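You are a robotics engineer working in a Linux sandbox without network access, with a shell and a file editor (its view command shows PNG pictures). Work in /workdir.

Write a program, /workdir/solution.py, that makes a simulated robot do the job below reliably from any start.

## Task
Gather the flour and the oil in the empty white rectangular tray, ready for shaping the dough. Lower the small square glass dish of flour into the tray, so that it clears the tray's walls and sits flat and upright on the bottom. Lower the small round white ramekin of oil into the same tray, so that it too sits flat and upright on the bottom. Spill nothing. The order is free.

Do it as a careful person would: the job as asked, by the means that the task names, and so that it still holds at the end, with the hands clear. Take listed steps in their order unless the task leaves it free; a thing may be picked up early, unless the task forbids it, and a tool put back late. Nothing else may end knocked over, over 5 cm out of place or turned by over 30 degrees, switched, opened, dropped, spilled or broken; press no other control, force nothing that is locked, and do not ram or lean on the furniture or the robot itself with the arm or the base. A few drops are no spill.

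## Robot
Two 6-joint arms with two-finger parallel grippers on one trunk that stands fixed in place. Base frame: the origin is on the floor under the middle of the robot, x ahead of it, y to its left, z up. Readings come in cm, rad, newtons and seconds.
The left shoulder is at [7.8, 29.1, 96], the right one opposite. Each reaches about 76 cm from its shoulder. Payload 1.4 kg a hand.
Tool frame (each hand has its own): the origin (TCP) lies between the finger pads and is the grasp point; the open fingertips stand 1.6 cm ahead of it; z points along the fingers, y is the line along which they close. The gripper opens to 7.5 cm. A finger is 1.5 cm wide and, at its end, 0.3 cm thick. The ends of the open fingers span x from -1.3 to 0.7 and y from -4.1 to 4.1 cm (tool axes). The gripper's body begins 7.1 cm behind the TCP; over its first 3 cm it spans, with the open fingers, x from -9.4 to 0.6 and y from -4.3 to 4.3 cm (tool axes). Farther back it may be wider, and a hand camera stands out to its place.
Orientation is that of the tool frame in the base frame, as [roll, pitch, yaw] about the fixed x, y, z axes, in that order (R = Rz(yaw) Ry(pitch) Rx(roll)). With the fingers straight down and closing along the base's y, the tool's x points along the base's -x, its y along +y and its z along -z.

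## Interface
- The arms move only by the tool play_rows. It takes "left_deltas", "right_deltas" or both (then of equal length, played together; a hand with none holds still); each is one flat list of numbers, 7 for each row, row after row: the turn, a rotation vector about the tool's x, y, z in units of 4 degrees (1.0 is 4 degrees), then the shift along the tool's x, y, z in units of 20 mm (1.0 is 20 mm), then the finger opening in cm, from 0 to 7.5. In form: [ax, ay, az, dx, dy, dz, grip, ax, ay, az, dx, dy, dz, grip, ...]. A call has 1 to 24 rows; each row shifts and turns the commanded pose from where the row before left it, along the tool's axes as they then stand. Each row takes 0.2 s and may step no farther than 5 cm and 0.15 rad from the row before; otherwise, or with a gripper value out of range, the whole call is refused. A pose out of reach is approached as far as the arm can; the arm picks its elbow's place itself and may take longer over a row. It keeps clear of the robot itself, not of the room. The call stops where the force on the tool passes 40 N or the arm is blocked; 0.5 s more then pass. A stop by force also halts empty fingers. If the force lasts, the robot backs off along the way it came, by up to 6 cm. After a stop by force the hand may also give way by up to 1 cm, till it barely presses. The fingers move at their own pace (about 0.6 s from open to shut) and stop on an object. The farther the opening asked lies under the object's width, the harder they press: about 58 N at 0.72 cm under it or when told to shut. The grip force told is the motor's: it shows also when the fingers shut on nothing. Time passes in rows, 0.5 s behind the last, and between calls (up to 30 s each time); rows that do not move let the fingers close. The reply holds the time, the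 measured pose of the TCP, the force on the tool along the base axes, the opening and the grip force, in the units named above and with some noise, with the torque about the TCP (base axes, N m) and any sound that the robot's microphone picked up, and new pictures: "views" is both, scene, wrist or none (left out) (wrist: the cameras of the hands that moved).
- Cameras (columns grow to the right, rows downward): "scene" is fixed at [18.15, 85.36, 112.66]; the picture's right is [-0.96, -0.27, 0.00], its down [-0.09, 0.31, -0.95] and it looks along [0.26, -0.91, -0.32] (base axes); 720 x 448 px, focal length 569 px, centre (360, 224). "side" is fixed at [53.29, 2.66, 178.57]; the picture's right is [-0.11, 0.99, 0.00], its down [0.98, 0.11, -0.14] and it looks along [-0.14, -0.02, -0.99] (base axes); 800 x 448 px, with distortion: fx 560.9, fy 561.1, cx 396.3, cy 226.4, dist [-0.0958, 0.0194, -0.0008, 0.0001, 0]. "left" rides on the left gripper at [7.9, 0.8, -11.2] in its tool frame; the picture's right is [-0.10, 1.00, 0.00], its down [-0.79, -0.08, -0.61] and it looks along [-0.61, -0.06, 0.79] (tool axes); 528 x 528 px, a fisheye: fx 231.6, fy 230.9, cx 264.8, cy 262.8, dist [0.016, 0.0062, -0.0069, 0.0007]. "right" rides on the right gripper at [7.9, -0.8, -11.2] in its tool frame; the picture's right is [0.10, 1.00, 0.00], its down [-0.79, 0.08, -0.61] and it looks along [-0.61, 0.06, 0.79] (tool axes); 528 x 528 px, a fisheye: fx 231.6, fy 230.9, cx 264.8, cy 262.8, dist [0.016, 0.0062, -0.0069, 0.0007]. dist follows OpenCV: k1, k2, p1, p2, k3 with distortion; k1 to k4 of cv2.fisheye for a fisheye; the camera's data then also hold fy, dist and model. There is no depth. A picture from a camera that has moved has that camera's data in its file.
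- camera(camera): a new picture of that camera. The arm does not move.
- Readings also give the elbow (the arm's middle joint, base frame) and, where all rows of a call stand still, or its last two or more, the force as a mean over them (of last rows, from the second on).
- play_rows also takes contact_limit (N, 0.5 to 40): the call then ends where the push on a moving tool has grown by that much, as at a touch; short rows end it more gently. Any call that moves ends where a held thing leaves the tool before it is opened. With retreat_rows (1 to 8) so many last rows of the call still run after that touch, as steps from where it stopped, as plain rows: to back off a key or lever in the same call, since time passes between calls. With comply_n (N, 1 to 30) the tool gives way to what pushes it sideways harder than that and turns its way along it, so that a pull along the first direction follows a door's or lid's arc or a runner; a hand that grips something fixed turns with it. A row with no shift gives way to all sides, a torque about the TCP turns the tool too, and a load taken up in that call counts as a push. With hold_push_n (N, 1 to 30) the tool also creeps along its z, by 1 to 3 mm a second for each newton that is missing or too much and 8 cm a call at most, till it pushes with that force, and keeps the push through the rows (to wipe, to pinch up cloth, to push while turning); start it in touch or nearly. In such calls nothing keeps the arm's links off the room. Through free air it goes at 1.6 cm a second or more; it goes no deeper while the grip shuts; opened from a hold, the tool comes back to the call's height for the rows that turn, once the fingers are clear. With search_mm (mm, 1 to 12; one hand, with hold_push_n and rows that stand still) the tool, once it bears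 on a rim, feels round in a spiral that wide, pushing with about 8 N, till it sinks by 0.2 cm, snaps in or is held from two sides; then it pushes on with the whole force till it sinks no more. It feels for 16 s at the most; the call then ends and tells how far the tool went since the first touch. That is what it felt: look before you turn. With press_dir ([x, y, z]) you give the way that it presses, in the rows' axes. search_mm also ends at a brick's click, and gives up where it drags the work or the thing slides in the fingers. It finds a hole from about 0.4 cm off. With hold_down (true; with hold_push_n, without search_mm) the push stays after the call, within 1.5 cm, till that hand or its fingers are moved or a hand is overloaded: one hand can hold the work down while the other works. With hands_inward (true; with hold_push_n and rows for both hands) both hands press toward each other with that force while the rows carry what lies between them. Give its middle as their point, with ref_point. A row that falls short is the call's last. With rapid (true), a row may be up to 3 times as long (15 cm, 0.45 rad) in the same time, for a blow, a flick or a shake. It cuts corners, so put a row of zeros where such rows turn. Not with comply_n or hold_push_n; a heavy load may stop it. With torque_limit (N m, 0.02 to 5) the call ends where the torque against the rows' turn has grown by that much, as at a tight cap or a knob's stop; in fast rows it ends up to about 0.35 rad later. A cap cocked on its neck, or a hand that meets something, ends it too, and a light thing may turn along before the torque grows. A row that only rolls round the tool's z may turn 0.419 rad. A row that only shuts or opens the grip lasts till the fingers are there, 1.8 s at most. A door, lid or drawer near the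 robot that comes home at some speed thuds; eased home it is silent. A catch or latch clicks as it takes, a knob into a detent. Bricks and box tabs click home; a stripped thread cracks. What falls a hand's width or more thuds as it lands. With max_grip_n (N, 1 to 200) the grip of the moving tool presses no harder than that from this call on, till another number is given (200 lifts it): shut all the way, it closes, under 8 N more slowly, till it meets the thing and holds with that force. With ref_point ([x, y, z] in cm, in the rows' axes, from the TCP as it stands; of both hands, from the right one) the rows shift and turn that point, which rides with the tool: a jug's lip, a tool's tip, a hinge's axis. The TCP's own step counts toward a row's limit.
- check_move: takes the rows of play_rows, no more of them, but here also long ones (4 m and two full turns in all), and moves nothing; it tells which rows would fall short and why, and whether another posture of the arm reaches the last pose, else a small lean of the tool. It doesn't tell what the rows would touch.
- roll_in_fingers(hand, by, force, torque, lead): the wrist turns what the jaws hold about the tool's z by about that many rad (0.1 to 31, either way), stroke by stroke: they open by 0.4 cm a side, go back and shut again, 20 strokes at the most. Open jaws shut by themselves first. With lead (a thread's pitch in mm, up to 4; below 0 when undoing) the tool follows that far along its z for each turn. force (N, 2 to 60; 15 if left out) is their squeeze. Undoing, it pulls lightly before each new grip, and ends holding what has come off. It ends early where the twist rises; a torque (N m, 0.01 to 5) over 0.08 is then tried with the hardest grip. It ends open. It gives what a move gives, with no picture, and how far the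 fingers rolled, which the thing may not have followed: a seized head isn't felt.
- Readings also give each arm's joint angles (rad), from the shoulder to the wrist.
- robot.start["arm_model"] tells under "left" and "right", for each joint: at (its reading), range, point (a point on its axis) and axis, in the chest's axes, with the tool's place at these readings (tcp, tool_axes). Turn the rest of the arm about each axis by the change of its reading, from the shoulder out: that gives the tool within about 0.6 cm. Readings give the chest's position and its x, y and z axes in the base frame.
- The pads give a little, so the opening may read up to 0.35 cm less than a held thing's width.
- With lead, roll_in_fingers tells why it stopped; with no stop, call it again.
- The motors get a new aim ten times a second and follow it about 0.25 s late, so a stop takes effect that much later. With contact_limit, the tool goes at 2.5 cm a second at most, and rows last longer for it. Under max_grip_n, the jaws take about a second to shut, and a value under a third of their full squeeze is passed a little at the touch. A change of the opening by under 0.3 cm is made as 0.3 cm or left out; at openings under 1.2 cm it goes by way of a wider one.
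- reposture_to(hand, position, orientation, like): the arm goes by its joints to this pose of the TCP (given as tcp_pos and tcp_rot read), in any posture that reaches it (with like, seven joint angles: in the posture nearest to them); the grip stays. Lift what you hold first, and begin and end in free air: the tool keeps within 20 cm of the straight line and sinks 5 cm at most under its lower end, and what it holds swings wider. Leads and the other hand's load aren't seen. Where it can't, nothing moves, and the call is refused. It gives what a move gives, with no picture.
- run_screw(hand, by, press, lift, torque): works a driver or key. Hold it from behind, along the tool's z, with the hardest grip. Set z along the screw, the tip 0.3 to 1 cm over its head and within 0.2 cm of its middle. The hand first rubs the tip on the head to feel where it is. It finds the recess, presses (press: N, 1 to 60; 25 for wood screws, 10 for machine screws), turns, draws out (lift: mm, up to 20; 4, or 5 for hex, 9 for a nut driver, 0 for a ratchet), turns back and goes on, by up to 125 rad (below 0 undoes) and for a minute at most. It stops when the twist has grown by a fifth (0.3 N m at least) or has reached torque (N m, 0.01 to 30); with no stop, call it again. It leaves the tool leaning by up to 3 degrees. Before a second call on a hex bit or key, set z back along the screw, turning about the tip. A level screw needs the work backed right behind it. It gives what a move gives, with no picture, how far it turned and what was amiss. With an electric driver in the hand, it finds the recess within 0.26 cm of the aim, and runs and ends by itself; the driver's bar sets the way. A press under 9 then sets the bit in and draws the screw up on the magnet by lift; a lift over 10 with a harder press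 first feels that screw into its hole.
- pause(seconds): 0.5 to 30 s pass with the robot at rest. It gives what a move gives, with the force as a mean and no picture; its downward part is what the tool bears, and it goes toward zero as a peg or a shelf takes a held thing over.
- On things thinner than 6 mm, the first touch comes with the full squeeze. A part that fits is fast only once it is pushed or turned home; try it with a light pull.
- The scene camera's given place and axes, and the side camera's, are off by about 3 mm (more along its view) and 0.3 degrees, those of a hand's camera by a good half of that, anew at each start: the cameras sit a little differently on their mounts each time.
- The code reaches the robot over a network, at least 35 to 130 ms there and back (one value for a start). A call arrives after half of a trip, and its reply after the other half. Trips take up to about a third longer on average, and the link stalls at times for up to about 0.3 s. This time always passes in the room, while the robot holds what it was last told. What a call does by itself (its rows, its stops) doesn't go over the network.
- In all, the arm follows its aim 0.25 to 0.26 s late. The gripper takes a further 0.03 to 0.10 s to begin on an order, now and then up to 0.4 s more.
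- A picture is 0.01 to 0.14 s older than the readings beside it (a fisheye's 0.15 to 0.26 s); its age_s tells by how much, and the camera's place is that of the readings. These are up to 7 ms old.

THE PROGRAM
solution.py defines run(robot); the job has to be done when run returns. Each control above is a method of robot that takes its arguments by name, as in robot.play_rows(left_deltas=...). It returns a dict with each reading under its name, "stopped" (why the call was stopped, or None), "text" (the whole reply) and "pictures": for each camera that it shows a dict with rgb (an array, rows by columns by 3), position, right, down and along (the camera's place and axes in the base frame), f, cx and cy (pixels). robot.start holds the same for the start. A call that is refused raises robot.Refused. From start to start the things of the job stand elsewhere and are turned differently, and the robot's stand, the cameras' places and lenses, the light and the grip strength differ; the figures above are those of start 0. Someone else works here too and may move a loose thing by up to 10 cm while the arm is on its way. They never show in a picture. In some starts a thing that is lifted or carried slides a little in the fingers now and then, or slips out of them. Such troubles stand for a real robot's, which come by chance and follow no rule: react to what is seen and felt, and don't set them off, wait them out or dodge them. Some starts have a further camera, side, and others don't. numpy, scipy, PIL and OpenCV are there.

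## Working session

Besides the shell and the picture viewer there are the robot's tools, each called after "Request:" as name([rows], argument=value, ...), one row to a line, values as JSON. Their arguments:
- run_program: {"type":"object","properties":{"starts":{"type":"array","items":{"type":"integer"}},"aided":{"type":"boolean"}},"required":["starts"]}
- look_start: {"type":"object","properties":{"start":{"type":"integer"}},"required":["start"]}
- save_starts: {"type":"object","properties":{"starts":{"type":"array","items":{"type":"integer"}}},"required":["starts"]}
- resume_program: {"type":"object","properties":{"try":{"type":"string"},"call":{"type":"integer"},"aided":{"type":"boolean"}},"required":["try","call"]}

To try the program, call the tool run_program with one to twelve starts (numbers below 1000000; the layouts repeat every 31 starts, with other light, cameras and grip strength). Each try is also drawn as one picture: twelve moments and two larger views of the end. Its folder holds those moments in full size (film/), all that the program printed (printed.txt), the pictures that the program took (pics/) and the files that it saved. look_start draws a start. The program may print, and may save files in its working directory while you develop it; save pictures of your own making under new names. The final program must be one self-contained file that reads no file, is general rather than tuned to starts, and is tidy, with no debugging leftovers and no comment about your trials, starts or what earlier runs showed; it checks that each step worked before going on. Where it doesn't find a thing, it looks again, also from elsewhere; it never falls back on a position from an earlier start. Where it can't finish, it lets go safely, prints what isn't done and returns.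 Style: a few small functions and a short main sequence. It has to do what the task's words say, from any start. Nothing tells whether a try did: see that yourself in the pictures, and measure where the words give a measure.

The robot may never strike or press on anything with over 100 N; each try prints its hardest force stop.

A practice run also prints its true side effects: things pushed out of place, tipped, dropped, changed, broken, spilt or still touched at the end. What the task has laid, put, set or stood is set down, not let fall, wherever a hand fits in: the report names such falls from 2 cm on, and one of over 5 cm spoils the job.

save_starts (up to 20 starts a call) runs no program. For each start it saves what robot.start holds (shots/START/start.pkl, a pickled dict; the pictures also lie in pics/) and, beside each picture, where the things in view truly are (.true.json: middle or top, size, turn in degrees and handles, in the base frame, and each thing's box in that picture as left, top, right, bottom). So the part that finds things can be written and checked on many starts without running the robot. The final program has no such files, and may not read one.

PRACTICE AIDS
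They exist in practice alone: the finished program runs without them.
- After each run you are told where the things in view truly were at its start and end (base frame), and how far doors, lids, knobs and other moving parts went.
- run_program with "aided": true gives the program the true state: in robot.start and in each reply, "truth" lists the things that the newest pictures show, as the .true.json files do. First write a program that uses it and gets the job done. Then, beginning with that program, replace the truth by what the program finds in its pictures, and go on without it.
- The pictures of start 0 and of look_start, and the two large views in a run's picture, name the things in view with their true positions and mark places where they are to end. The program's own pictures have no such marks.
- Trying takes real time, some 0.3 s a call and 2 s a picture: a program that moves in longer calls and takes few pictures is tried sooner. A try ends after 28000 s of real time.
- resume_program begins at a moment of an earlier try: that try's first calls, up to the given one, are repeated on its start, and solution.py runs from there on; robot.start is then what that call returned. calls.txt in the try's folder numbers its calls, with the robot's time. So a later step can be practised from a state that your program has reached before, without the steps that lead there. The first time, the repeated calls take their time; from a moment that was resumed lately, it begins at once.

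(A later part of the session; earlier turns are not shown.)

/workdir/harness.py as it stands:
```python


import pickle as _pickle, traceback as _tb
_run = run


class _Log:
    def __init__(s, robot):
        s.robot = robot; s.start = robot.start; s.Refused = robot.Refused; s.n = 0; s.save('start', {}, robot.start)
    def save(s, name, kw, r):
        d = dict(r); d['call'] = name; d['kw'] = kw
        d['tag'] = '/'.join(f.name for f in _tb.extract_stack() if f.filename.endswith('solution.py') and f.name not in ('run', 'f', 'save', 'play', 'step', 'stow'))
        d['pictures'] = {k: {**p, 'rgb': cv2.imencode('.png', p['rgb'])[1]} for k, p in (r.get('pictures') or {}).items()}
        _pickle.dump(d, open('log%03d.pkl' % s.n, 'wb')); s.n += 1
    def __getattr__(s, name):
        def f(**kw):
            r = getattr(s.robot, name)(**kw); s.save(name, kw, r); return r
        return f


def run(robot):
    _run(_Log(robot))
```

```bash
cd /workdir && ls && wc -l core.py harness.py && cat core.py
```

```text
avg.py
core.py
crop.py
e1.py
e2.py
e3.py
harness.py
kin.py
lib0.py
pics
runs
sheet.py
shots
solution.py
start0
t1.py
t2.py
t3.py
tab.py
tplan.py
v
vis0.py
vis1.py
vis2.py
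  651 core.py
   22 harness.py
  673 total
"""Put the glass dish of flour and the ramekin of oil into the white tray.

Both dishes are wider than the jaws, so each is pinched by its wall. The hand cameras
find a thing by fitting its outline, which also tells how far the hand truly leans.
A dish too far off for a steep grip is first set down nearer and taken anew.
Lengths are in cm and angles in rad, in the base frame.
"""
from collections import namedtuple
from dataclasses import dataclass, replace
from functools import cache

import cv2
import numpy as np
from scipy.spatial.transform import Rotation

UP = np.array([0.0, 0.0, 1.0])
TABLE = 76.0
TRAY_FLOOR = 0.4
LOW, HIGH = 3.0, 7.5                # height of a carried dish's foot: over the table, over rims
JAWS_TO_TAKE, JAWS_TO_LEAVE = 3.2, 2.4
TILTS = np.radians(np.arange(18, 67, 3))
STEEP = np.radians(43)              # tilted farther, the hand camera hangs lower than the rims
HEADINGS = np.radians(np.arange(0, 360, 10))
CAMERA = np.array([7.9, 0.0, -11.2])
BASES = {"left": np.array([6.0, 30.0, 96.0]), "right": np.array([6.0, -30.0, 96.0])}
LOOKOUTS = [("left", -25, 27), ("right", 20, 40), ("right", -30, 33), ("left", 10, 38),
            ("left", -45, 42), ("right", 45, 40), ("right", 0, 45), ("right", -55, 38)]

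# The outline that shows: a rounded box, narrower by taper at its foot.
Body = namedtuple("Body", "half corner taper foot top")
# outer: half width over all; wall: radius and rim height of the wall; hang: its lean in the jaws;
# slot: the dish's place along the tray; noise: how far the real outline strays from the body.
Kind = namedtuple("Kind", "name body outer period noise wall hang slot", defaults=(None, 0, 0))
FLOUR = Kind("flour dish", Body((4.67, 4.67), 1.6, 0.4, 0.5, 4.25), (5.4, 5.4), np.pi / 2, 0.45,
             (4.9, 5.2), np.radians(9), 5.7)
OIL = Kind("ramekin", Body((4.47, 4.47), 4.47, 0.3, 0.0, 4.5), (4.5, 4.5), 0.0, 0.12,
           (4.1, 4.6), np.radians(-1), 6.7)
TRAY = Kind("tray", Body((8.5, 14.0), 2.0, 0.0, 0.0, 5.0), (8.5, 14.0), np.pi, 0.15)
Plan = namedtuple("Plan", "cost hand side tilt heading goal swing")


class Trouble(Exception):
    """A step did not work."""


# ---------------------------------------------------------------- geometry

def turn(vector):
    return Rotation.from_rotvec(vector).as_matrix()


def turn_of(matrix):
    return Rotation.from_matrix(matrix).as_rotvec()


def level(heading):
    return np.stack([np.cos(heading), np.sin(heading), 0 * heading], -1)


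def wrap(angle, period=2 * np.pi):
    return (angle + period / 2) % period - period / 2


def dot(a, b):
    return (a * b).sum(-1)


def tool_axes(heading, tilt, roll=0.0):
    """Fingers down, tilted toward the heading, then rolled about the heading."""
    heading, tilt, roll = np.broadcast_arrays(heading, tilt, roll)
    ahead, roll, tilt = level(heading), roll[..., None], tilt[..., None]
    y = np.cross(UP, ahead) * np.cos(roll) + UP * np.sin(roll)
    z = ahead * np.sin(tilt) - np.cross(ahead, y) * np.cos(tilt)
    return np.stack([np.cross(y, z), y, z], -1)


def posture(name, tcp, axes):
    """An arm's stretch from shoulder to wrist, and its wrist's pitch and roll, at these poses."""
    x, z = axes[..., 0], axes[..., 2]
    wrist = tcp - 16.63 * z - 4.4 * x - BASES[name]
    out = level(np.arctan2(wrist[..., 1], wrist[..., 0]))
    across = np.cross(UP, out)
    link = z - dot(z, across)[..., None] * across
    link /= np.linalg.norm(link, axis=-1, keepdims=True)
    joint = wrist - 7.4 * link - 2.0 * out
    stretch = np.linalg.norm(joint, axis=-1)
    forearm = np.arctan2(dot(joint, out), joint[..., 2]) + np.arccos(np.minimum(stretch / 51.62, 1))
    pitch = np.arctan2(dot(link, out), link[..., 2]) % (2 * np.pi) - forearm - 0.24
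    x_unrolled = np.cross(across, link)
    return stretch, pitch, np.arctan2(dot(x, np.cross(z, x_unrolled)), dot(x, x_unrolled))


@dataclass
class Thing:
    """A thing that stands upright, with the middle of its foot at place."""
    kind: Kind
    place: np.ndarray
    yaw: float

    @property
    def axes(self):
        return turn(UP * self.yaw)

    def gap(self, points):
        """How far points lie outside the thing, seen from above."""
        corner = self.kind.body.corner
        q = np.abs((points - self.place) @ self.axes)[..., :2] - self.kind.outer + corner
        return np.linalg.norm(np.maximum(q, 0), axis=-1) + np.minimum(q.max(-1), 0) - corner

    def shift_from(self, other):
        twist = wrap(self.yaw - other.yaw, self.kind.period) if self.kind.period else 0.0
        return np.linalg.norm((self.place - other.place)[:2]) + abs(twist) * self.kind.outer[1]


# ---------------------------------------------------------------- seeing

class View:
    """One picture of a hand camera, with the hand's known lean taken out."""

    def __init__(self, hand):
        self.camera = camera = hand.reading["pictures"][hand.name]
        self.tcp, self.tool = hand.pose()
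        fix = self.tool @ hand.lean.T @ self.tool.T
        self.eye = self.tcp + (np.asarray(camera["position"]) - self.tcp) @ fix
        self.axes = np.array([camera["right"], camera["down"], camera["along"]]) @ fix
        logs = np.log(cv2.GaussianBlur(camera["rgb"].astype(np.float32), (0, 0), 0.9) + 12)
        red, blue = logs[..., 0] - logs[..., 1], logs[..., 2] - logs[..., 1]
        pink = np.maximum(0, red + blue + 0.05)
        self.pale = 0.5 + 0.5 * np.tanh((0.55 - red - 1.5 * pink) / 0.35)   # wood 0, things 1
        self.olive = -blue - 1.5 * np.abs(red)
        self.bright = logs.mean(-1)
        self.free = np.zeros_like(self.pale)
        cv2.circle(self.free, (264, 264), 255, 1, -1)
        self.free[328:] = 0
        finger = np.array([[0.7, 0, 1.6], [-0.8, 0, 1.6], [0.7, 0.3, 1.6], [-0.8, 0.3, 1.6],
                           [-6, 0, -4.5], [0.7, 0, -5.6], [0.7, 2.7, -5.6], [0.7, 2.3, -3.8]])
        for side in (1, -1):
            self.hide(self.tcp + ((finger + [0, hand.width() / 2, 0]) * [1, side, 1]) @ self.tool.T)

    def project(self, points):
        camera, seen = self.camera, (points - self.eye) @ self.axes.T
        off_axis = np.hypot(seen[..., 0], seen[..., 1]) + 1e-9
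        angle = np.arctan2(off_axis, seen[..., 2])
        bent = angle * np.polyval([*camera["dist"][3::-1], 1], np.minimum(angle, 1.4) ** 2)
        focal = np.array([camera["f"], camera["fy"]])
        return seen[..., :2] * (bent / off_axis)[..., None] * focal + [camera["cx"], camera["cy"]]

    def hide(self, points):
        hull = cv2.convexHull(self.project(points).astype(np.int32))
        cv2.fillConvexPoly(self.free, hull, 0)
        cv2.polylines(self.free, [hull], True, 0, 7)

    def read(self, image, pixels):
        """The image at these pixels; nan where they are hidden."""
        grid = (pixels - 0.5).astype(np.float32).reshape(len(pixels), -1, 2)
        value, free = (cv2.remap(i, grid, None, cv2.INTER_LINEAR) for i in (image, self.free))
        return np.where(free > 0.99, value, np.nan).reshape(pixels.shape[:-1])


@cache
def ring(body, count=72):
    """Points round the body's top edge, at height 0, and their outward normals."""
    a, b = np.array(body.half) - body.corner
    angles = np.r_[np.linspace(np.arange(4), np.arange(1, 5), 9, axis=1).ravel(), 4] * np.pi / 2
    centres = np.repeat([[a, b, 0], [-a, b, 0], [-a, -b, 0], [a, -b, 0], [a, b, 0]], [9] * 4 + [1], 0)
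    path = centres + body.corner * level(angles)
    run = np.r_[0, np.cumsum(np.linalg.norm(np.diff(path, axis=0), axis=1) + 1e-9)]
    at = (np.arange(count) + 0.5) / count * run[-1]
    return np.stack([np.interp(at, run, c) for c in path.T], 1), level(np.interp(at, run, angles))


def rims(body):
    points, normals = ring(body)
    return points - body.taper * normals + UP * body.foot, points + UP * body.top


def outline(body, eye):
    """Points and tangents of the outline seen from eye, in the body's own frame."""
    (foot, top), normals = rims(body), ring(body)[1]
    facing = dot(normals * (body.top - body.foot) - UP * body.taper, eye - top) > 0
    points, tangents = [np.where(facing[:, None], foot, top)], [np.cross(UP, normals)]
    for k in np.flatnonzero(facing != np.roll(facing, 1)):
        k -= facing[k]
        points.append(foot[k] + np.linspace(0.1, 0.8, 7)[:, None] * (top[k] - foot[k]))
        tangents.append(np.tile((top[k] - foot[k]) / 5, (7, 1)))
    return np.vstack(points), np.vstack(tangents)


def match_edges(view, body, place, axes, width):
    """Outline points, the sharp pale edges near them, their normals and how well they match."""
    points, tangents = outline(body, axes.T @ (view.eye - place))
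    pixels = view.project(place + points @ axes.T)
    normals = (view.project(place + (points + 0.05 * tangents) @ axes.T) - pixels)[:, ::-1] * [1, -1]
    normals *= np.sign(dot(normals, pixels - view.project(place + 2.5 * axes[:, 2])))[:, None]
    normals /= np.linalg.norm(normals, axis=1, keepdims=True) + 1e-9
    span = int(2.5 * width) + 1
    steps = np.arange(-span - 5, span + 6)
    line = view.read(view.pale, pixels[:, None] + steps[:, None] * normals[:, None])
    fine, broad = line[:, 3:-7] - line[:, 7:-3], line[:, :-10] - line[:, 10:]
    edge = np.nan_to_num(np.fmin(fine, 1.6 * fine - 0.6 * broad)).clip(0) ** 2
    near = np.exp(-0.5 * (steps[5:-5] / width) ** 2)
    pull = (edge / (edge + 0.25 ** 2) * near) ** 2
    shift = pull @ steps[5:-5] / (pull.sum(1) + 1e-12)
    match = (edge / (edge + 0.08 ** 2) * near).max(1)
    match[np.isnan(fine[:, span])] = np.nan
    return points, pixels + normals * shift[:, None], normals, match


def fit(view, kind, place, axes, prior, search=1.5):
    """The pose whose outline suits the picture and the prior; its match and the share in sight."""
    scale = view.camera["f"] / np.linalg.norm(view.eye - place)
    finest = max(1.3, 0.13 * scale)
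    for width in np.geomspace(max(search * scale, finest), finest, 14):
        points, edges, normals, match = match_edges(view, kind.body, place, axes, width)
        weight = np.sqrt(np.nan_to_num(match)) / np.hypot(width, 2 * kind.noise * scale)

        def misfit(step):
            p, a = place + step[:3], turn(step[3:]) @ axes
            return np.r_[weight * dot(view.project(p + points @ a.T) - edges, normals), prior(p, a)]

        now = misfit(np.zeros(6))
        slope = np.stack([(misfit(1e-4 * e) - now) / 1e-4 for e in np.eye(6)], 1)
        step = -1.2 * np.linalg.solve(slope.T @ slope + np.diag([0.03] * 3 + [3] * 3), slope.T @ now)
        place, axes = place + step[:3], turn(step[3:]) @ axes
    match = match_edges(view, kind.body, place, axes, finest)[3]
    seen = np.isfinite(match)
    return place, axes, match[seen].sum() / max(seen.sum(), 1), seen.mean()


def looks_like(view, kind, place, axes):
    """Whether the inside of an outline is pale, and holds oil just if it is the ramekin's."""
    top = ring(kind.body)[0] * np.linspace(0.1, 0.85, 6)[:, None, None] + UP * kind.body.top
    pixels = view.project(place + top @ axes.T)
    pale, olive = (view.read(image, pixels) for image in (view.pale, view.olive))
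    seen = np.isfinite(pale)
    if seen.mean() < 0.2 or (pale[seen] > 0.6).mean() < 0.85:
        return False
    return kind is TRAY or (np.ptp(np.percentile(olive[seen], [15, 92])) > 0.13) == (kind is OIL)


Sight = namedtuple("Sight", "thing lean match seen")


def sight(view, guess, sure=np.inf, search=1.5):
    """Fit a standing thing near a guess that is sure to so many cm; None if it isn't there."""
    def prior(p, a):
        height = a[:, 2] @ (view.tcp - p) - (view.tcp[2] - TABLE)
        twist = turn_of(a @ guess.axes.T)[2]
        return np.r_[a[:2, 2] / 0.04, height / 0.6, (p - guess.place)[:2] / sure, twist * 20 / sure]

    place, axes, match, seen = fit(view, guess.kind, guess.place, guess.axes, prior, search)
    lean = turn(np.cross(axes[:, 2], UP))
    if axes[2, 2] < np.cos(0.2) or not looks_like(view, guess.kind, place, axes):
        return None
    upright = lean @ axes
    thing = Thing(guess.kind, view.tcp + lean @ (place - view.tcp), np.arctan2(upright[1, 0], upright[0, 0]))
    return Sight(thing, lean, match, seen)


def likely_places(view, kind, centre, radius):
    """The few poses round the centre whose outline best parts pale from wood."""
    step = 2.0 if kind is TRAY else 1.0
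    grid = np.mgrid[-radius:radius:step, -radius:radius:step, 0:1].reshape(3, -1).T + [*centre[:2], TABLE]
    grid = grid[(grid[:, 0] > 18) & (np.min([np.linalg.norm(grid - b, axis=1) for b in BASES.values()], 0) < 88)]
    grid = grid[view.read(view.pale, view.project(grid[None] + UP * 3))[0] > 0.6] if len(grid) else grid
    if not len(grid):
        return []
    yaws = np.arange(0, kind.period or 0.1, np.radians(10 if kind is TRAY else 15))
    scores = []
    for yaw in yaws:
        points, normals = (v @ turn(UP * yaw).T for v in ring(kind.body, 28))
        points = grid[:, None] + points
        points[..., 2] += np.where(dot(points - view.eye, normals) > 0, kind.body.top, kind.body.foot)
        inner, outer = (view.read(view.pale, view.project(points + s * normals)) for s in (-1.2 * step, step))
        scores.append(np.nan_to_num((inner - outer).clip(-0.1, 0.5), nan=0.15).mean(1))
    score, turned, found = np.max(scores, 0), np.argmax(scores, 0), []
    while len(found) < 4 and score.max() > 0.15:
        best = score.argmax()
        found.append(Thing(kind, grid[best], yaws[turned[best]]))
        score[np.linalg.norm(grid - grid[best], axis=1) < 4] = 0
    return found


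def quality(found):
    return found.match * min(1.0, found.seen + 0.15) if found else 0.0


def detect(view, kind, centre=(55, -5), radius=75):
    """The best sight of this kind round the centre, or None."""
    sights = [sight(view, guess) for guess in likely_places(view, kind, centre, radius)]
    return max(sights, key=quality, default=None)


# ---------------------------------------------------------------- moving

class Hand:
    def __init__(self, robot, name):
        self.robot, self.name, self.reading = robot, name, robot.start
        self.lean = np.eye(3)           # from the tool's axes as read to the true ones
        self.aim = self.read_axes()     # the commanded axes, along which rows are given
        self.jaws = 7.5
        self.load = None                # the held dish's kind, place and axes in the tool frame

    def read_axes(self):
        return Rotation.from_euler("xyz", self.reading[self.name + "_tcp_rot"]).as_matrix()

    def pose(self):
        return np.array(self.reading[self.name + "_tcp_pos"]), self.read_axes() @ self.lean

    def width(self):
        return self.reading[self.name + "_grip_width"]

    def play(self, rows, **options):
        flat = [float(v) for row in rows for v in (*row, self.jaws)]
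< truncated lines 343-377 >
...* (height - 96)
        self.move(place, tool_axes(heading, np.radians(tilt)), speed=3)

    def park(self):
        here, _ = self.pose()
        if here[2] < TABLE + 20:
            inward = (BASES[self.name] - here) * [0.15, 0.15, 0]
            self.move(here + inward + UP * (TABLE + 22 - here[2]), speed=3)
        self.go_round(30 if self.name == "left" else -30, 28, 106, 20)

    def look(self):
        """A picture taken at rest."""
        for _ in range(3):
            before = self.pose()[0]
            self.play(np.zeros((1, 6)), views="wrist")
            if np.linalg.norm(self.pose()[0] - before) < 0.4:
                break
        return View(self)

    def learn_lean(self, found):
        """The clean outlines of the tray and the ramekin show which way is up."""
        if found.thing.kind is not FLOUR:
            self.lean = self.read_axes().T @ found.lean @ self.pose()[1]


# ---------------------------------------------------------------- planning

def grip_pose(kind, place, side, tilt, heading):
    """The tool's pose on a dish's wall; the dish lies to this side of the heading."""
    side, tilt, heading = np.broadcast_arrays(side, tilt, heading)
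    (radius, rim), ahead = kind.wall, level(heading)
    depth = np.interp(tilt, [0.7, 1.05], [2.1, 1.6])
    height = rim - depth + 1.6 * np.cos(tilt) + 0.7 * np.sin(tilt)
    back = np.interp(tilt, [0.7, 1.05], [0.5, 0.9])
    tcp = place - (side * radius)[..., None] * np.cross(UP, ahead) - back[..., None] * ahead
    return tcp + height[..., None] * UP, tool_axes(heading, tilt, side * kind.hang)


def headings_for(thing):
    return thing.yaw + np.arange(4) * np.pi / 2 if thing.kind.period else HEADINGS


def strain(name, thing, others, rise):
    """How awkward each grip on a thing is, by side, tilt and heading; inf where it can't be had."""
    side, tilt, heading = np.meshgrid([1, -1], TILTS, headings_for(thing), indexing="ij")
    tcp, axes = grip_pose(thing.kind, thing.place * [1, 1, 0] + UP * TABLE, side, tilt, heading)
    stretch, pitch, roll = posture(name, tcp + UP * rise, axes)
    camera, finger = tcp + axes @ CAMERA, tcp - 2.2 * side[..., None] * axes[..., 1]
    cost = ((tilt - 0.35) / 0.3) ** 2 + (roll / 0.7) ** 2 + (stretch - 49).clip(0) ** 2
    barred = (stretch > 51.3) | (abs(pitch) > 1.45) | (abs(roll) > 1.6)
    barred |= (camera[..., 0] < 20) & (camera[..., 2] < 91)
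    for other in others:
        room = abs(other.gap(finger)) if other.kind is TRAY else other.gap(finger)
        cost += 2 * (1.5 - room).clip(0) ** 2
        barred |= (room < 0.3) | (tilt > STEEP) & (other.gap(camera) < 4)
    return np.where(barred, np.inf, cost)


def best_plan(dish, goals, others, hands, rise, favourite=None):
    """The least awkward hand and grip that serve the dish both where it is and at a goal."""
    plans = []
    for hand in hands:
        taking = strain(hand.name, dish, others, rise)
        if rise > LOW + 1:
            taking[:, TILTS > STEEP] = np.inf
        for goal in goals:
            swing = wrap(headings_for(goal) - headings_for(dish)[:, None])
            cost = taking[..., None] + strain(hand.name, goal, others, rise)[:, :, None] + 0.4 * swing ** 2
            cost[..., abs(swing) > 2.2] = np.inf
            s, t, a, b = np.unravel_index(cost.argmin(), cost.shape)
            plans.append(Plan(cost.min() + (hand is not favourite), hand, (1, -1)[s], TILTS[t],
                              headings_for(dish)[a], goal, swing[a, b]))
    return min(plans, key=lambda plan: plan.cost)


def slots(kind, tray, others):
    """The places in the tray for this kind of dish that are still free."""
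    goals = [Thing(kind, tray.place + end * kind.slot * tray.axes[:, 1] + UP * TRAY_FLOOR, tray.yaw)
             for end in (1, -1)]
    return [g for g in goals if all(o.kind is TRAY or o.gap(g.place) > kind.outer[0] + 0.5 for o in others)]


def low_share(dish, goal, others, behind=np.zeros(3)):
    """The share of the straight way to a goal that a dish can go low without meeting anything."""
    shares = np.linspace(0, 1, 41)
    path = dish.place + shares[:, None] * (goal.place - dish.place)
    size = np.hypot(*dish.kind.outer) if dish.kind.period else dish.kind.outer[0]
    room = np.min([np.minimum(o.gap(path) - size, o.gap(path + behind) - 2) for o in others], 0)
    tight = room < min(2.0, room[0] - 0.05)
    return shares[max(tight.argmax() - 1, 0)] if tight.any() else 1.0


def make_plan(dish, things, corners, hands, favourite=None):
    """Straight into the tray if one steep grip serves; else to a free spot from which one does."""
    others = [t for t in things.values() if t.kind is not dish.kind]
    goals = slots(dish.kind, things[TRAY], others)
    if not goals:
        raise Trouble("no room is left in the tray")
    direct = best_plan(dish, goals, others, hands, HIGH + 0.5, favourite)
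    if direct.cost < 16:
        return direct
    plans = [direct]
    for a, b in ((a, b) for a in range(9) for b in range(9 - a)):
        spot = replace(dish, place=np.array([a, b, 8 - a - b]) / 8 @ corners)
        if min(o.gap(spot.place) for o in others) > dish.kind.outer[0] + 3.5 and spot.shift_from(dish) > 3:
            first = best_plan(dish, [spot], others, hands, LOW, favourite)
            behind = -13.5 * level(first.heading) * (first.tilt > STEEP)
            if np.isfinite(first.cost) and low_share(dish, spot, others, behind) == 1:
                then = best_plan(spot, goals, others, hands, HIGH + 0.5)
                plans.append(first._replace(cost=0.2 * first.cost + then.cost + 0.1 * spot.shift_from(dish)))
    plan = min(plans, key=lambda plan: plan.cost)
    if not np.isfinite(plan.cost):
        raise Trouble(f"no grip reaches the {dish.kind.name}")
    return plan


# ---------------------------------------------------------------- the job

class Job:
    def __init__(self, robot):
        self.hands = [Hand(robot, name) for name in BASES]
        self.things = {}
        self.corners = None     # where the three things first stood: the table is bare between them

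    def survey(self, kinds):
        """Look from one high place after another till these kinds have been seen well."""
        best = dict.fromkeys(kinds)
        for name, bearing, distance in LOOKOUTS:
            hand = next(h for h in self.hands if h.name == name)
            hand.go_round(bearing, distance, 110, 20 + (distance - 27) / 2.5)
            view = hand.look()
            for kind in kinds:
                best[kind] = max(best[kind], detect(view, kind), key=quality)
            hand.park()
            if all(quality(found) > 0.78 for found in best.values()):
                break
        for kind, found in best.items():
            if quality(found) < 0.55:
                raise Trouble(f"the {kind.name} is not to be seen")
            self.things[kind] = found.thing
        if self.corners is None:
            self.corners = np.array([t.place * [1, 1, 0] + UP * TABLE for t in self.things.values()])

    def relocate(self, hand, view, kind, enough=0.5):
        """Find a thing where it was last seen, or nearby; returns how far it has moved."""
        last = self.things[kind]
        found = sight(view, last, sure=3.0)
        if quality(found) < 0.7:
            found = max(found, detect(view, kind, last.place, 15), key=quality)
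        if quality(found) < enough:
            raise Trouble(f"the {kind.name} is no longer in sight")
        hand.learn_lean(found)
        self.things[kind] = found.thing
        return found.thing.shift_from(last)

    def approach(self, kind):
        """Plan a grip, and look at the dish from above it till the plan suits what is seen."""
        hand = None
        for _ in range(5):
            plan = make_plan(self.things[kind], self.things, self.corners, self.hands, hand)
            tcp, axes = grip_pose(kind, self.things[kind].place, plan.side, plan.tilt, plan.heading)
            lookout = tcp + 11 * UP + (BASES[plan.hand.name] - tcp) * [0.06, 0.06, 0]
            if plan.hand is hand and np.linalg.norm(lookout - hand.pose()[0]) < 4:
                if np.linalg.norm(turn_of(axes @ hand.pose()[1].T)) < 0.4:
                    return plan
            if hand not in (None, plan.hand):
                hand.park()
            hand, plan.hand.jaws = plan.hand, JAWS_TO_TAKE
            hand.move(lookout, axes, speed=2.5)
            self.relocate(hand, hand.look(), kind)
        raise Trouble(f"no settled plan for the {kind.name}")

    def take(self, kind, plan):
        """Lower the jaws round the wall, looking again on the way, and shut them."""
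        hand, heading = plan.hand, plan.heading
        for height in (4.5, 2.0, 0.0):
            dish = self.things[kind]
            heading += wrap(dish.yaw - heading, kind.period) if kind.period else 0
            tcp, axes = grip_pose(kind, dish.place, plan.side, plan.tilt, heading)
            hand.move(tcp + UP * height, axes, within=0.4 if height != 2.0 else None)
            if height != 2.0 and self.relocate(hand, hand.look(), kind, 0.4) > 2.5:
                raise Trouble(f"the {kind.name} has been moved")
        dish = self.things[kind]
        if np.linalg.norm(grip_pose(kind, dish.place, plan.side, plan.tilt, heading)[0] - hand.pose()[0]) > 1.2:
            raise Trouble(f"the fingers did not get round the wall of the {kind.name}")
        here, now = hand.pose()
        hand.grip(0.0)
        if not 0.25 < hand.width() < 1.6:
            raise Trouble(f"the fingers missed the wall of the {kind.name}")
        place, nominal = now.T @ (dish.place - here), axes.T @ (dish.place - tcp)
        hand.load = kind, np.array([place[0], nominal[1], place[2]]), axes.T @ dish.axes
        return heading

    def check_load(self, hand):
        """See how the dish now sits in the jaws; returns the picture with the dish masked out."""
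        view = hand.look()
        if hand.width() < 0.25:
            raise Trouble("the dish has left the fingers")
        kind, held, held_axes = hand.load

        def pinched(p, a):
            shift, twist = view.tool.T @ (p - view.tcp) - held, turn_of(view.tool.T @ a @ held_axes.T)
            return np.r_[shift / [0.7, 0.2, 0.7], twist / [0.02, 0.08, 0.02]]

        place, axes = view.tcp + view.tool @ held, view.tool @ held_axes
        new_place, new_axes, match, _ = fit(view, kind, place, axes, pinched, 1.0)
        if match > 0.55:
            place, axes = new_place, new_axes
            hand.load = kind, view.tool.T @ (place - view.tcp), view.tool.T @ axes
        view.hide(place + (np.vstack(rims(kind.body)) * [1.15, 1.15, 1.1] - 0.4 * UP) @ axes.T)
        return view

    def bring(self, hand, place, yaw, within=None, speed=1.2):
        """Move the held dish, level, to this place, in short legs that each make up for the sag."""
        _, held, held_axes = hand.load
        axes = turn(UP * yaw) @ held_axes.T
        tcp, (start, start_axes) = place - axes @ held, hand.pose()
        twist = turn_of(axes @ start_axes.T)
        legs = 1 + int(max(np.linalg.norm(tcp - start) / 10, np.linalg.norm(twist) / 0.6))
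        for share in np.arange(1, legs + 1) / legs:
            hand.move(start + share * (tcp - start), turn(share * twist) @ start_axes, speed,
                      within if share == 1 else None)
            if hand.width() < 0.25:
                raise Trouble("the dish has left the fingers")

    def follow_tray(self, hand, goal):
        """Look at the tray past the held dish, and move the goal with it."""
        view, last = self.check_load(hand), self.things[TRAY]
        found = sight(view, last, sure=1.5, search=2.0)
        if not found or found.match < 0.6:
            found = detect(view, TRAY, last.place, 15)
        if not found or found.match < 0.6 or found.seen < 0.25:
            return None
        hand.learn_lean(found)
        tray = self.things[TRAY] = replace(found.thing, yaw=last.yaw + wrap(found.thing.yaw - last.yaw, np.pi))
        place = tray.place + tray.axes @ last.axes.T @ (goal.place - last.place)
        return replace(goal, place=place, yaw=goal.yaw + tray.yaw - last.yaw)

    def carry(self, kind, plan):
        """Lift the dish, keep it low while the way is free, and stop over its goal."""
        hand, dish = plan.hand, self.things[kind]
        others = [t for t in self.things.values() if t.kind is not kind]
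        swing = plan.swing + (wrap(plan.goal.yaw - dish.yaw - plan.swing, kind.period) if kind.period else 0)
        goal = replace(plan.goal, yaw=dish.yaw + swing)
        self.bring(hand, dish.place + UP * LOW, dish.yaw, within=1.0, speed=0.7)
        self.check_load(hand)
        in_tray = self.things[TRAY].gap(goal.place) < 0
        share = low_share(dish, goal, others) if in_tray else 1.0
        place, yaw = dish.place + share * (goal.place - dish.place) * [1, 1, 0], dish.yaw + share * swing
        if share * goal.shift_from(dish) > 3:
            self.bring(hand, place + UP * LOW, yaw)
            self.check_load(hand)
        else:
            place, yaw = dish.place, dish.yaw
        if not in_tray:
            return replace(goal, place=place)
        self.bring(hand, place + UP * HIGH, yaw, within=1.0)
        for _ in range(4):
            self.bring(hand, goal.place + UP * HIGH, goal.yaw)
            last, goal = goal, self.follow_tray(hand, goal)
            if goal is None:
                raise Trouble("the tray is no longer in sight")
            if goal.shift_from(last) < 2.5:
                return goal
        raise Trouble("the tray keeps moving")

    def set_down(self, hand, goal):
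        """Lower the dish till the ground bears it, then let go and draw the fingers out."""
        if goal.place[2] + 5.5 < hand.pose()[0][2] + (hand.pose()[1] @ hand.load[1])[2]:
            self.bring(hand, goal.place + UP * 6.0, goal.yaw, within=0.6)
            self.bring(hand, goal.place + UP * 3.0, goal.yaw)
        self.bring(hand, goal.place + UP * 1.0, goal.yaw, speed=0.7)
        self.bring(hand, goal.place - UP * 0.3, goal.yaw, speed=0.5)
        hand.step(-0.8 * UP, speed=0.4)
        self.things[goal.kind] = goal
        self.let_go(hand)

    def let_go(self, hand):
        hand.load = None
        hand.grip(JAWS_TO_LEAVE)
        here, axes = hand.pose()
        hand.move(here + 3 * UP, axes, speed=0.8)
        hand.move(here + 11 * UP + (BASES[hand.name] - here) * [0.03, 0.03, 0], axes, speed=1.5)

    def stow(self, kind):
        for _ in range(4):
            plan = self.approach(kind)
            self.take(kind, plan)
            goal = self.carry(kind, plan)
            self.set_down(plan.hand, goal)
            plan.hand.look()
            plan.hand.park()
            if self.things[TRAY].gap(goal.place) < 0:
                return


def run(robot):
    job = Job(robot)
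    for hand in job.hands:
        hand.park()
    job.survey((FLOUR, OIL, TRAY))
    for kind in (FLOUR, OIL):
        job.stow(kind)
```

```bash
cd /workdir && cat harness.py vis0.py sheet.py tplan.py && ls runs runs/005_start0 && sed -n 1,80p vis2.py
```

```text
import pickle as _pickle, traceback as _tb
_run = run


class _Log:
    def __init__(s, robot):
        s.robot = robot; s.start = robot.start; s.Refused = robot.Refused; s.n = 0; s.save('start', {}, robot.start)
    def save(s, name, kw, r):
        d = dict(r); d['call'] = name; d['kw'] = kw
        d['tag'] = '/'.join(f.name for f in _tb.extract_stack() if f.filename.endswith('solution.py') and f.name not in ('run', 'f', 'save', 'play', 'step', 'stow'))
        d['pictures'] = {k: {**p, 'rgb': cv2.imencode('.png', p['rgb'])[1]} for k, p in (r.get('pictures') or {}).items()}
        _pickle.dump(d, open('log%03d.pkl' % s.n, 'wb')); s.n += 1
    def __getattr__(s, name):
        def f(**kw):
            r = getattr(s.robot, name)(**kw); s.save(name, kw, r); return r
        return f


def run(robot):
    _run(_Log(robot))
import numpy as np,cv2,pickle,json,glob
from scipy.spatial.transform import Rotation as Rot
def project(c,P):
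    X=(P-c['position'])@np.array([c['right'],c['down'],c['along']]).T
    x,y,z=X[...,0],X[...,1],X[...,2];k=c.get('dist',np.zeros(5))
    if c.get('model')=='fisheye':
        rho=np.hypot(x,y)+1e-9;t=np.arctan2(rho,z);s=t*np.polyval([*k[::-1],1],t*t)/rho
        u,v=x*s,y*s
    else:
        x,y=x/z,y/z;r=x*x+y*y;s=1+k[0]*r+k[1]*r*r+k[4]*r**3
        u=x*s+2*k[2]*x*y+k[3]*(r+2*x*x);v=y*s+k[2]*(r+2*y*y)+2*k[3]*x*y
    return np.stack([c['cx']+c['f']*u,c['cy']+c.get('fy',c['f'])*v],-1)
def load(s):
    d=pickle.load(open(f'shots/{s}/start.pkl','rb'));T={}
    for f in glob.glob(f'shots/{s}/pics/*.true.json'):
        for t in json.load(open(f))['things']:
            if 'centre' in t: T[t['name']]=t
    return d,T
def rz(a): return Rot.from_euler('z',a).as_matrix()
def logs(run,pics=True):
    for f in sorted(glob.glob(f'runs/{run}/log*.pkl')):
        d=pickle.load(open(f,'rb'));d['n']=int(f[-7:-4])
        if pics:
            for p in d['pictures'].values(): p['rgb']=cv2.imdecode(p['rgb'],1)
        yield d
import sys,cv2,numpy as np
def sheet(files,cols,out,scale=1.0,labels=None):
    ims=[]
    for i,f in enumerate(files):
        im=cv2.imread(f) if isinstance(f,str) else f
        im=cv2.resize(im,None,fx=scale,fy=scale,interpolation=cv2.INTER_AREA if scale<1 else cv2.INTER_CUBIC)
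        cv2.putText(im,str(labels[i] if labels else i),(5,20),0,0.7,(0,255,0),2)
        ims.append(im)
    h=max(i.shape[0] for i in ims);w=max(i.shape[1] for i in ims)
    rows=(len(ims)+cols-1)//cols
    S=np.zeros((rows*h,cols*w,3),np.uint8)
    for i,im in enumerate(ims):
        r,c=divmod(i,cols);S[r*h:r*h+im.shape[0],c*w:c*w+im.shape[1]]=im
    cv2.imwrite(out,S)
if __name__=='__main__':
    for cam in ['scene','side']:
        for k in range(2):
            ss=list(range(k*16,k*16+16))
            sheet([f'shots/{s}/pics/000_{cam}.png' for s in ss],4,f'v/{cam}{k}.png',0.6,ss)
import core,time,sys
from core import *
from vis0 import load
np.set_printoptions(precision=1,suppress=True,linewidth=200)
class H:
    def __init__(s,n): s.name=n
hands=[H('left'),H('right')]
for s in range(31):
    d,T=load(s)
    things={k:Thing(k,np.array([*T[n]['centre'][:2],76.]),np.radians(T[n]['yaw'])) for k,n in[(FLOUR,'flour tub'),(OIL,'oil dish'),(TRAY,'dough tray')]}
    corners=np.array([t.place for t in things.values()]);out=[];t0=time.time()
    for k in(FLOUR,OIL):
        for i in range(3):
            try: p=make_plan(things[k],things,corners,hands)
            except Trouble as e: out.append(str(e));break
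            a=posture(p.hand.name,*grip_pose(k,things[k].place,p.side,p.tilt,p.heading));b=posture(p.hand.name,*grip_pose(k,p.goal.place,p.side,p.tilt,p.heading+p.swing))
            things[k]=p.goal;tray=things[TRAY].gap(p.goal.place)<0
            out.append('%s %s c%.0f t%.0f r%.0f>%.0f D%.0f>%.0f%s'%(k.name[0],p.hand.name[0],p.cost,np.degrees(p.tilt),np.degrees(a[2]),np.degrees(b[2]),a[0],b[0],'' if tray else ' via %s'%p.goal.place[:2]))
            if tray:break
    print(s,' | '.join(out),'%.1fs'%(time.time()-t0))
runs:
003_start0
004_start0
005_start0
005_start10
005_start4
005_start6

runs/005_start0:
calls.txt
film
film.png
log000.pkl
log001.pkl
log002.pkl
log003.pkl
log004.pkl
log005.pkl
log006.pkl
log007.pkl
log008.pkl
log009.pkl
log010.pkl
log011.pkl
log012.pkl
log013.pkl
log014.pkl
log015.pkl
log016.pkl
log017.pkl
log018.pkl
log019.pkl
log020.pkl
log021.pkl
log022.pkl
log023.pkl
log024.pkl
log025.pkl
log026.pkl
log027.pkl
log028.pkl
log029.pkl
log030.pkl
log031.pkl
log032.pkl
log033.pkl
log034.pkl
log035.pkl
log036.pkl
log037.pkl
log038.pkl
log039.pkl
pics
printed.txt
solution.py
from vis0 import *
from collections import namedtuple
TABLE=76.0
UP=np.array([0,0,1.])
Body=namedtuple('Body','half corner taper bottom top trust')
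SH={'flour tub':Body((4.65,4.7),1.6,0.4,0.5,4.25,(.6,.5)),
    'oil dish':Body((4.47,4.47),4.47,0.3,0.0,4.5,(1,1)),
    'dough tray':Body((8.5,14.0),2.0,0.0,0.0,5.0,(1,1))}
def turn(w): return Rot.from_rotvec(w).as_matrix()
from functools import cache
@cache
def ring(body,count=72):
    a,b=np.array(body.half)-body.corner
    ang=np.concatenate([np.linspace(k,k+1,9)*np.pi/2 for k in range(4)]+[[2*np.pi]])
    cen=np.repeat([[a,b],[-a,b],[-a,-b],[a,-b],[a,b]],[9,9,9,9,1],0)
    P=cen+body.corner*np.c_[np.cos(ang),np.sin(ang)]
    s=np.r_[0,np.cumsum(np.linalg.norm(np.diff(P,axis=0),axis=1)+1e-9)]
    t=(np.arange(count)+.5)/count*s[-1];an=np.interp(t,s,ang)
    return np.c_[np.interp(t,s,P[:,0]),np.interp(t,s,P[:,1]),np.zeros(count)],np.c_[np.cos(an),np.sin(an),np.zeros(count)]
def outline(b,eye):
    P,n=ring(b);top=P+UP*b.top;bot=P-b.taper*n+UP*b.bottom
    facing=((n*(b.top-b.bottom)-UP*b.taper)*(eye-top)).sum(1)>0
    pts,tan,wt=[np.where(facing[:,None],bot,top)],[np.cross(UP,n)],[np.where(facing,*b.trust)]
    for k in np.flatnonzero(facing!=np.roll(facing,1)):
        k=k if not facing[k] else k-1
        u=np.linspace(.1,.8,7)[:,None];pts.append(bot[k]+u*(top[k]-bot[k]));tan.append(np.tile((top[k]-bot[k])/5,(7,1)));wt.append(np.full(7,1.))
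    return np.vstack(pts),np.vstack(tan),np.concatenate(wt)
PAR=dict(k=1.5,mid=.55,soft=.35,c=12,blur=.9,q=.08)
class View:
    def __init__(s,r,name):
        c=s.cam=r['pictures'][name];L=np.log(cv2.GaussianBlur(c['rgb'].astype(np.float32),(0,0),PAR['blur'])+PAR['c'])
        u=L[...,0]-L[...,1];v=L[...,2]-L[...,1]
        s.pale=.5+.5*np.tanh((PAR['mid']-u-PAR['k']*np.maximum(0,u+v+.05))/PAR['soft']);s.eye=np.array(c['position'])
        m=np.ones(s.pale.shape,np.uint8);s.tcp=None
        if name in('left','right'):
            s.tcp=np.array(r[name+'_tcp_pos']);s.R=Rot.from_euler('xyz',r[name+'_tcp_rot']).as_matrix();g=r[name+'_grip_width']/2
            m[:]=0;cv2.circle(m,(264,264),258,1,-1);m[330:]=0
            for sg in(1,-1):
                P=np.array([[x,sg*(g+y),z] for x,y,z in [(.7,0,1.6),(-.8,0,1.6),(.7,.3,1.6),(-.8,.3,1.6),(-6,0,-4.5),(.7,0,-5.6),(.7,2.7,-5.6),(.7,2.3,-3.8)]])
                hull=cv2.convexHull(project(c,P@s.R.T+s.tcp).astype(np.int32));cv2.fillConvexPoly(m,hull,0)
            m=cv2.erode(m,np.ones((7,7),np.uint8))
        s.free=m.astype(np.float32)
    def sample(s,img,uv):
        return cv2.remap(img,(uv-.5).astype(np.float32).reshape(len(uv),-1,2),None,cv2.INTER_LINEAR)
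def edges(v,shape,p,R,width):
    P,T,wt=outline(shape,R.T@(v.eye-p));W=P@R.T+p
    uv=project(v.cam,W);t=project(v.cam,W+.05*T@R.T)-uv
    n=np.c_[t[:,1],-t[:,0]]/(np.linalg.norm(t,axis=1)[:,None]+1e-9)
    n*=np.sign((n*(uv-project(v.cam,p+R[:,2]*2.5))).sum(1))[:,None]
    N=int(2.5*width)+1;off=np.arange(-N,N+1.)
    line=uv[:,None]+np.arange(-N-5,N+6)[:,None]*n[:,None]
    f=v.sample(v.pale,line);ok=v.sample(v.free,line)>.99
    g=1.6*(f[:,3:-7]-f[:,7:-3])-.6*(f[:,:-10]-f[:,10:])
    ok=ok[:,3:-7]&ok[:,7:-3];g=np.clip(np.minimum(g,f[:,3:-7]-f[:,7:-3]),0,None)*ok
    e=g**2/(g**2+.25**2)*np.exp(-.5*(off/width)**2)
    shift=(e*e*off).sum(1)/((e*e).sum(1)+1e-12);q=(g**2/(g**2+PAR['q']**2)*np.exp(-.5*(off/width)**2)).max(1)
    return P,uv+n*shift[:,None],n,wt*ok[:,N],q,shift
def fit(v,shape,p,R,prior,start=1.5,its=14):
    px=v.cam['f']/np.linalg.norm(v.eye-p);end=max(1.3,.13*px)
    for width in np.geomspace(max(start*px,end),end,its):
        P,aim,n,wt,q,shift=edges(v,shape,p,R,width)
        w=np.sqrt(wt*q)/(width*1.2)
        def res(x):
            p2,R2=p+x[:3],turn(x[3:])@R
            return np.r_[w*((project(v.cam,P@R2.T+p2)-aim)*n).sum(1),prior(p2,R2)]
        r0=res(np.zeros(6));J=np.stack([(res(e*1e-4)-r0)/1e-4 for e in np.eye(6)],1)
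        x=-1.2*np.linalg.solve(J.T@J+np.diag([.05]*3+[5]*3),J.T@r0)
        p,R=p+x[:3],turn(x[3:])@R
    P,aim,n,wt,q,shift=edges(v,shape,p,R,end)
    return p,R,(wt*q).sum()/(wt.sum()+1e-9),(wt>0).mean()
def standing(v,tilt=.05,dz=.5):
    o=v.eye if v.tcp is None else v.tcp
    return lambda p,R:np.r_[R[:2,2]/tilt,(R[:,2]@(o-p)-(o[2]-TABLE))/dz]
def draw(v,shape,p,R,im=None,k=2):
    if im is None:
        im=cv2.resize((v.cam['rgb']*(0.6+0.4*v.free[...,None])).astype(np.uint8)[...,::-1],None,fx=k,fy=k,interpolation=cv2.INTER_CUBIC)
    P,aim,n,wt,q,shift=edges(v,shape,p,R,1.5)
    for u,qq,w in zip(project(v.cam,P@R.T+p),q,wt):
        cv2.circle(im,tuple(int(x) for x in u*k),1,(0,255,0) if qq>.5 and w else (255,0,0),-1)
    return im
```

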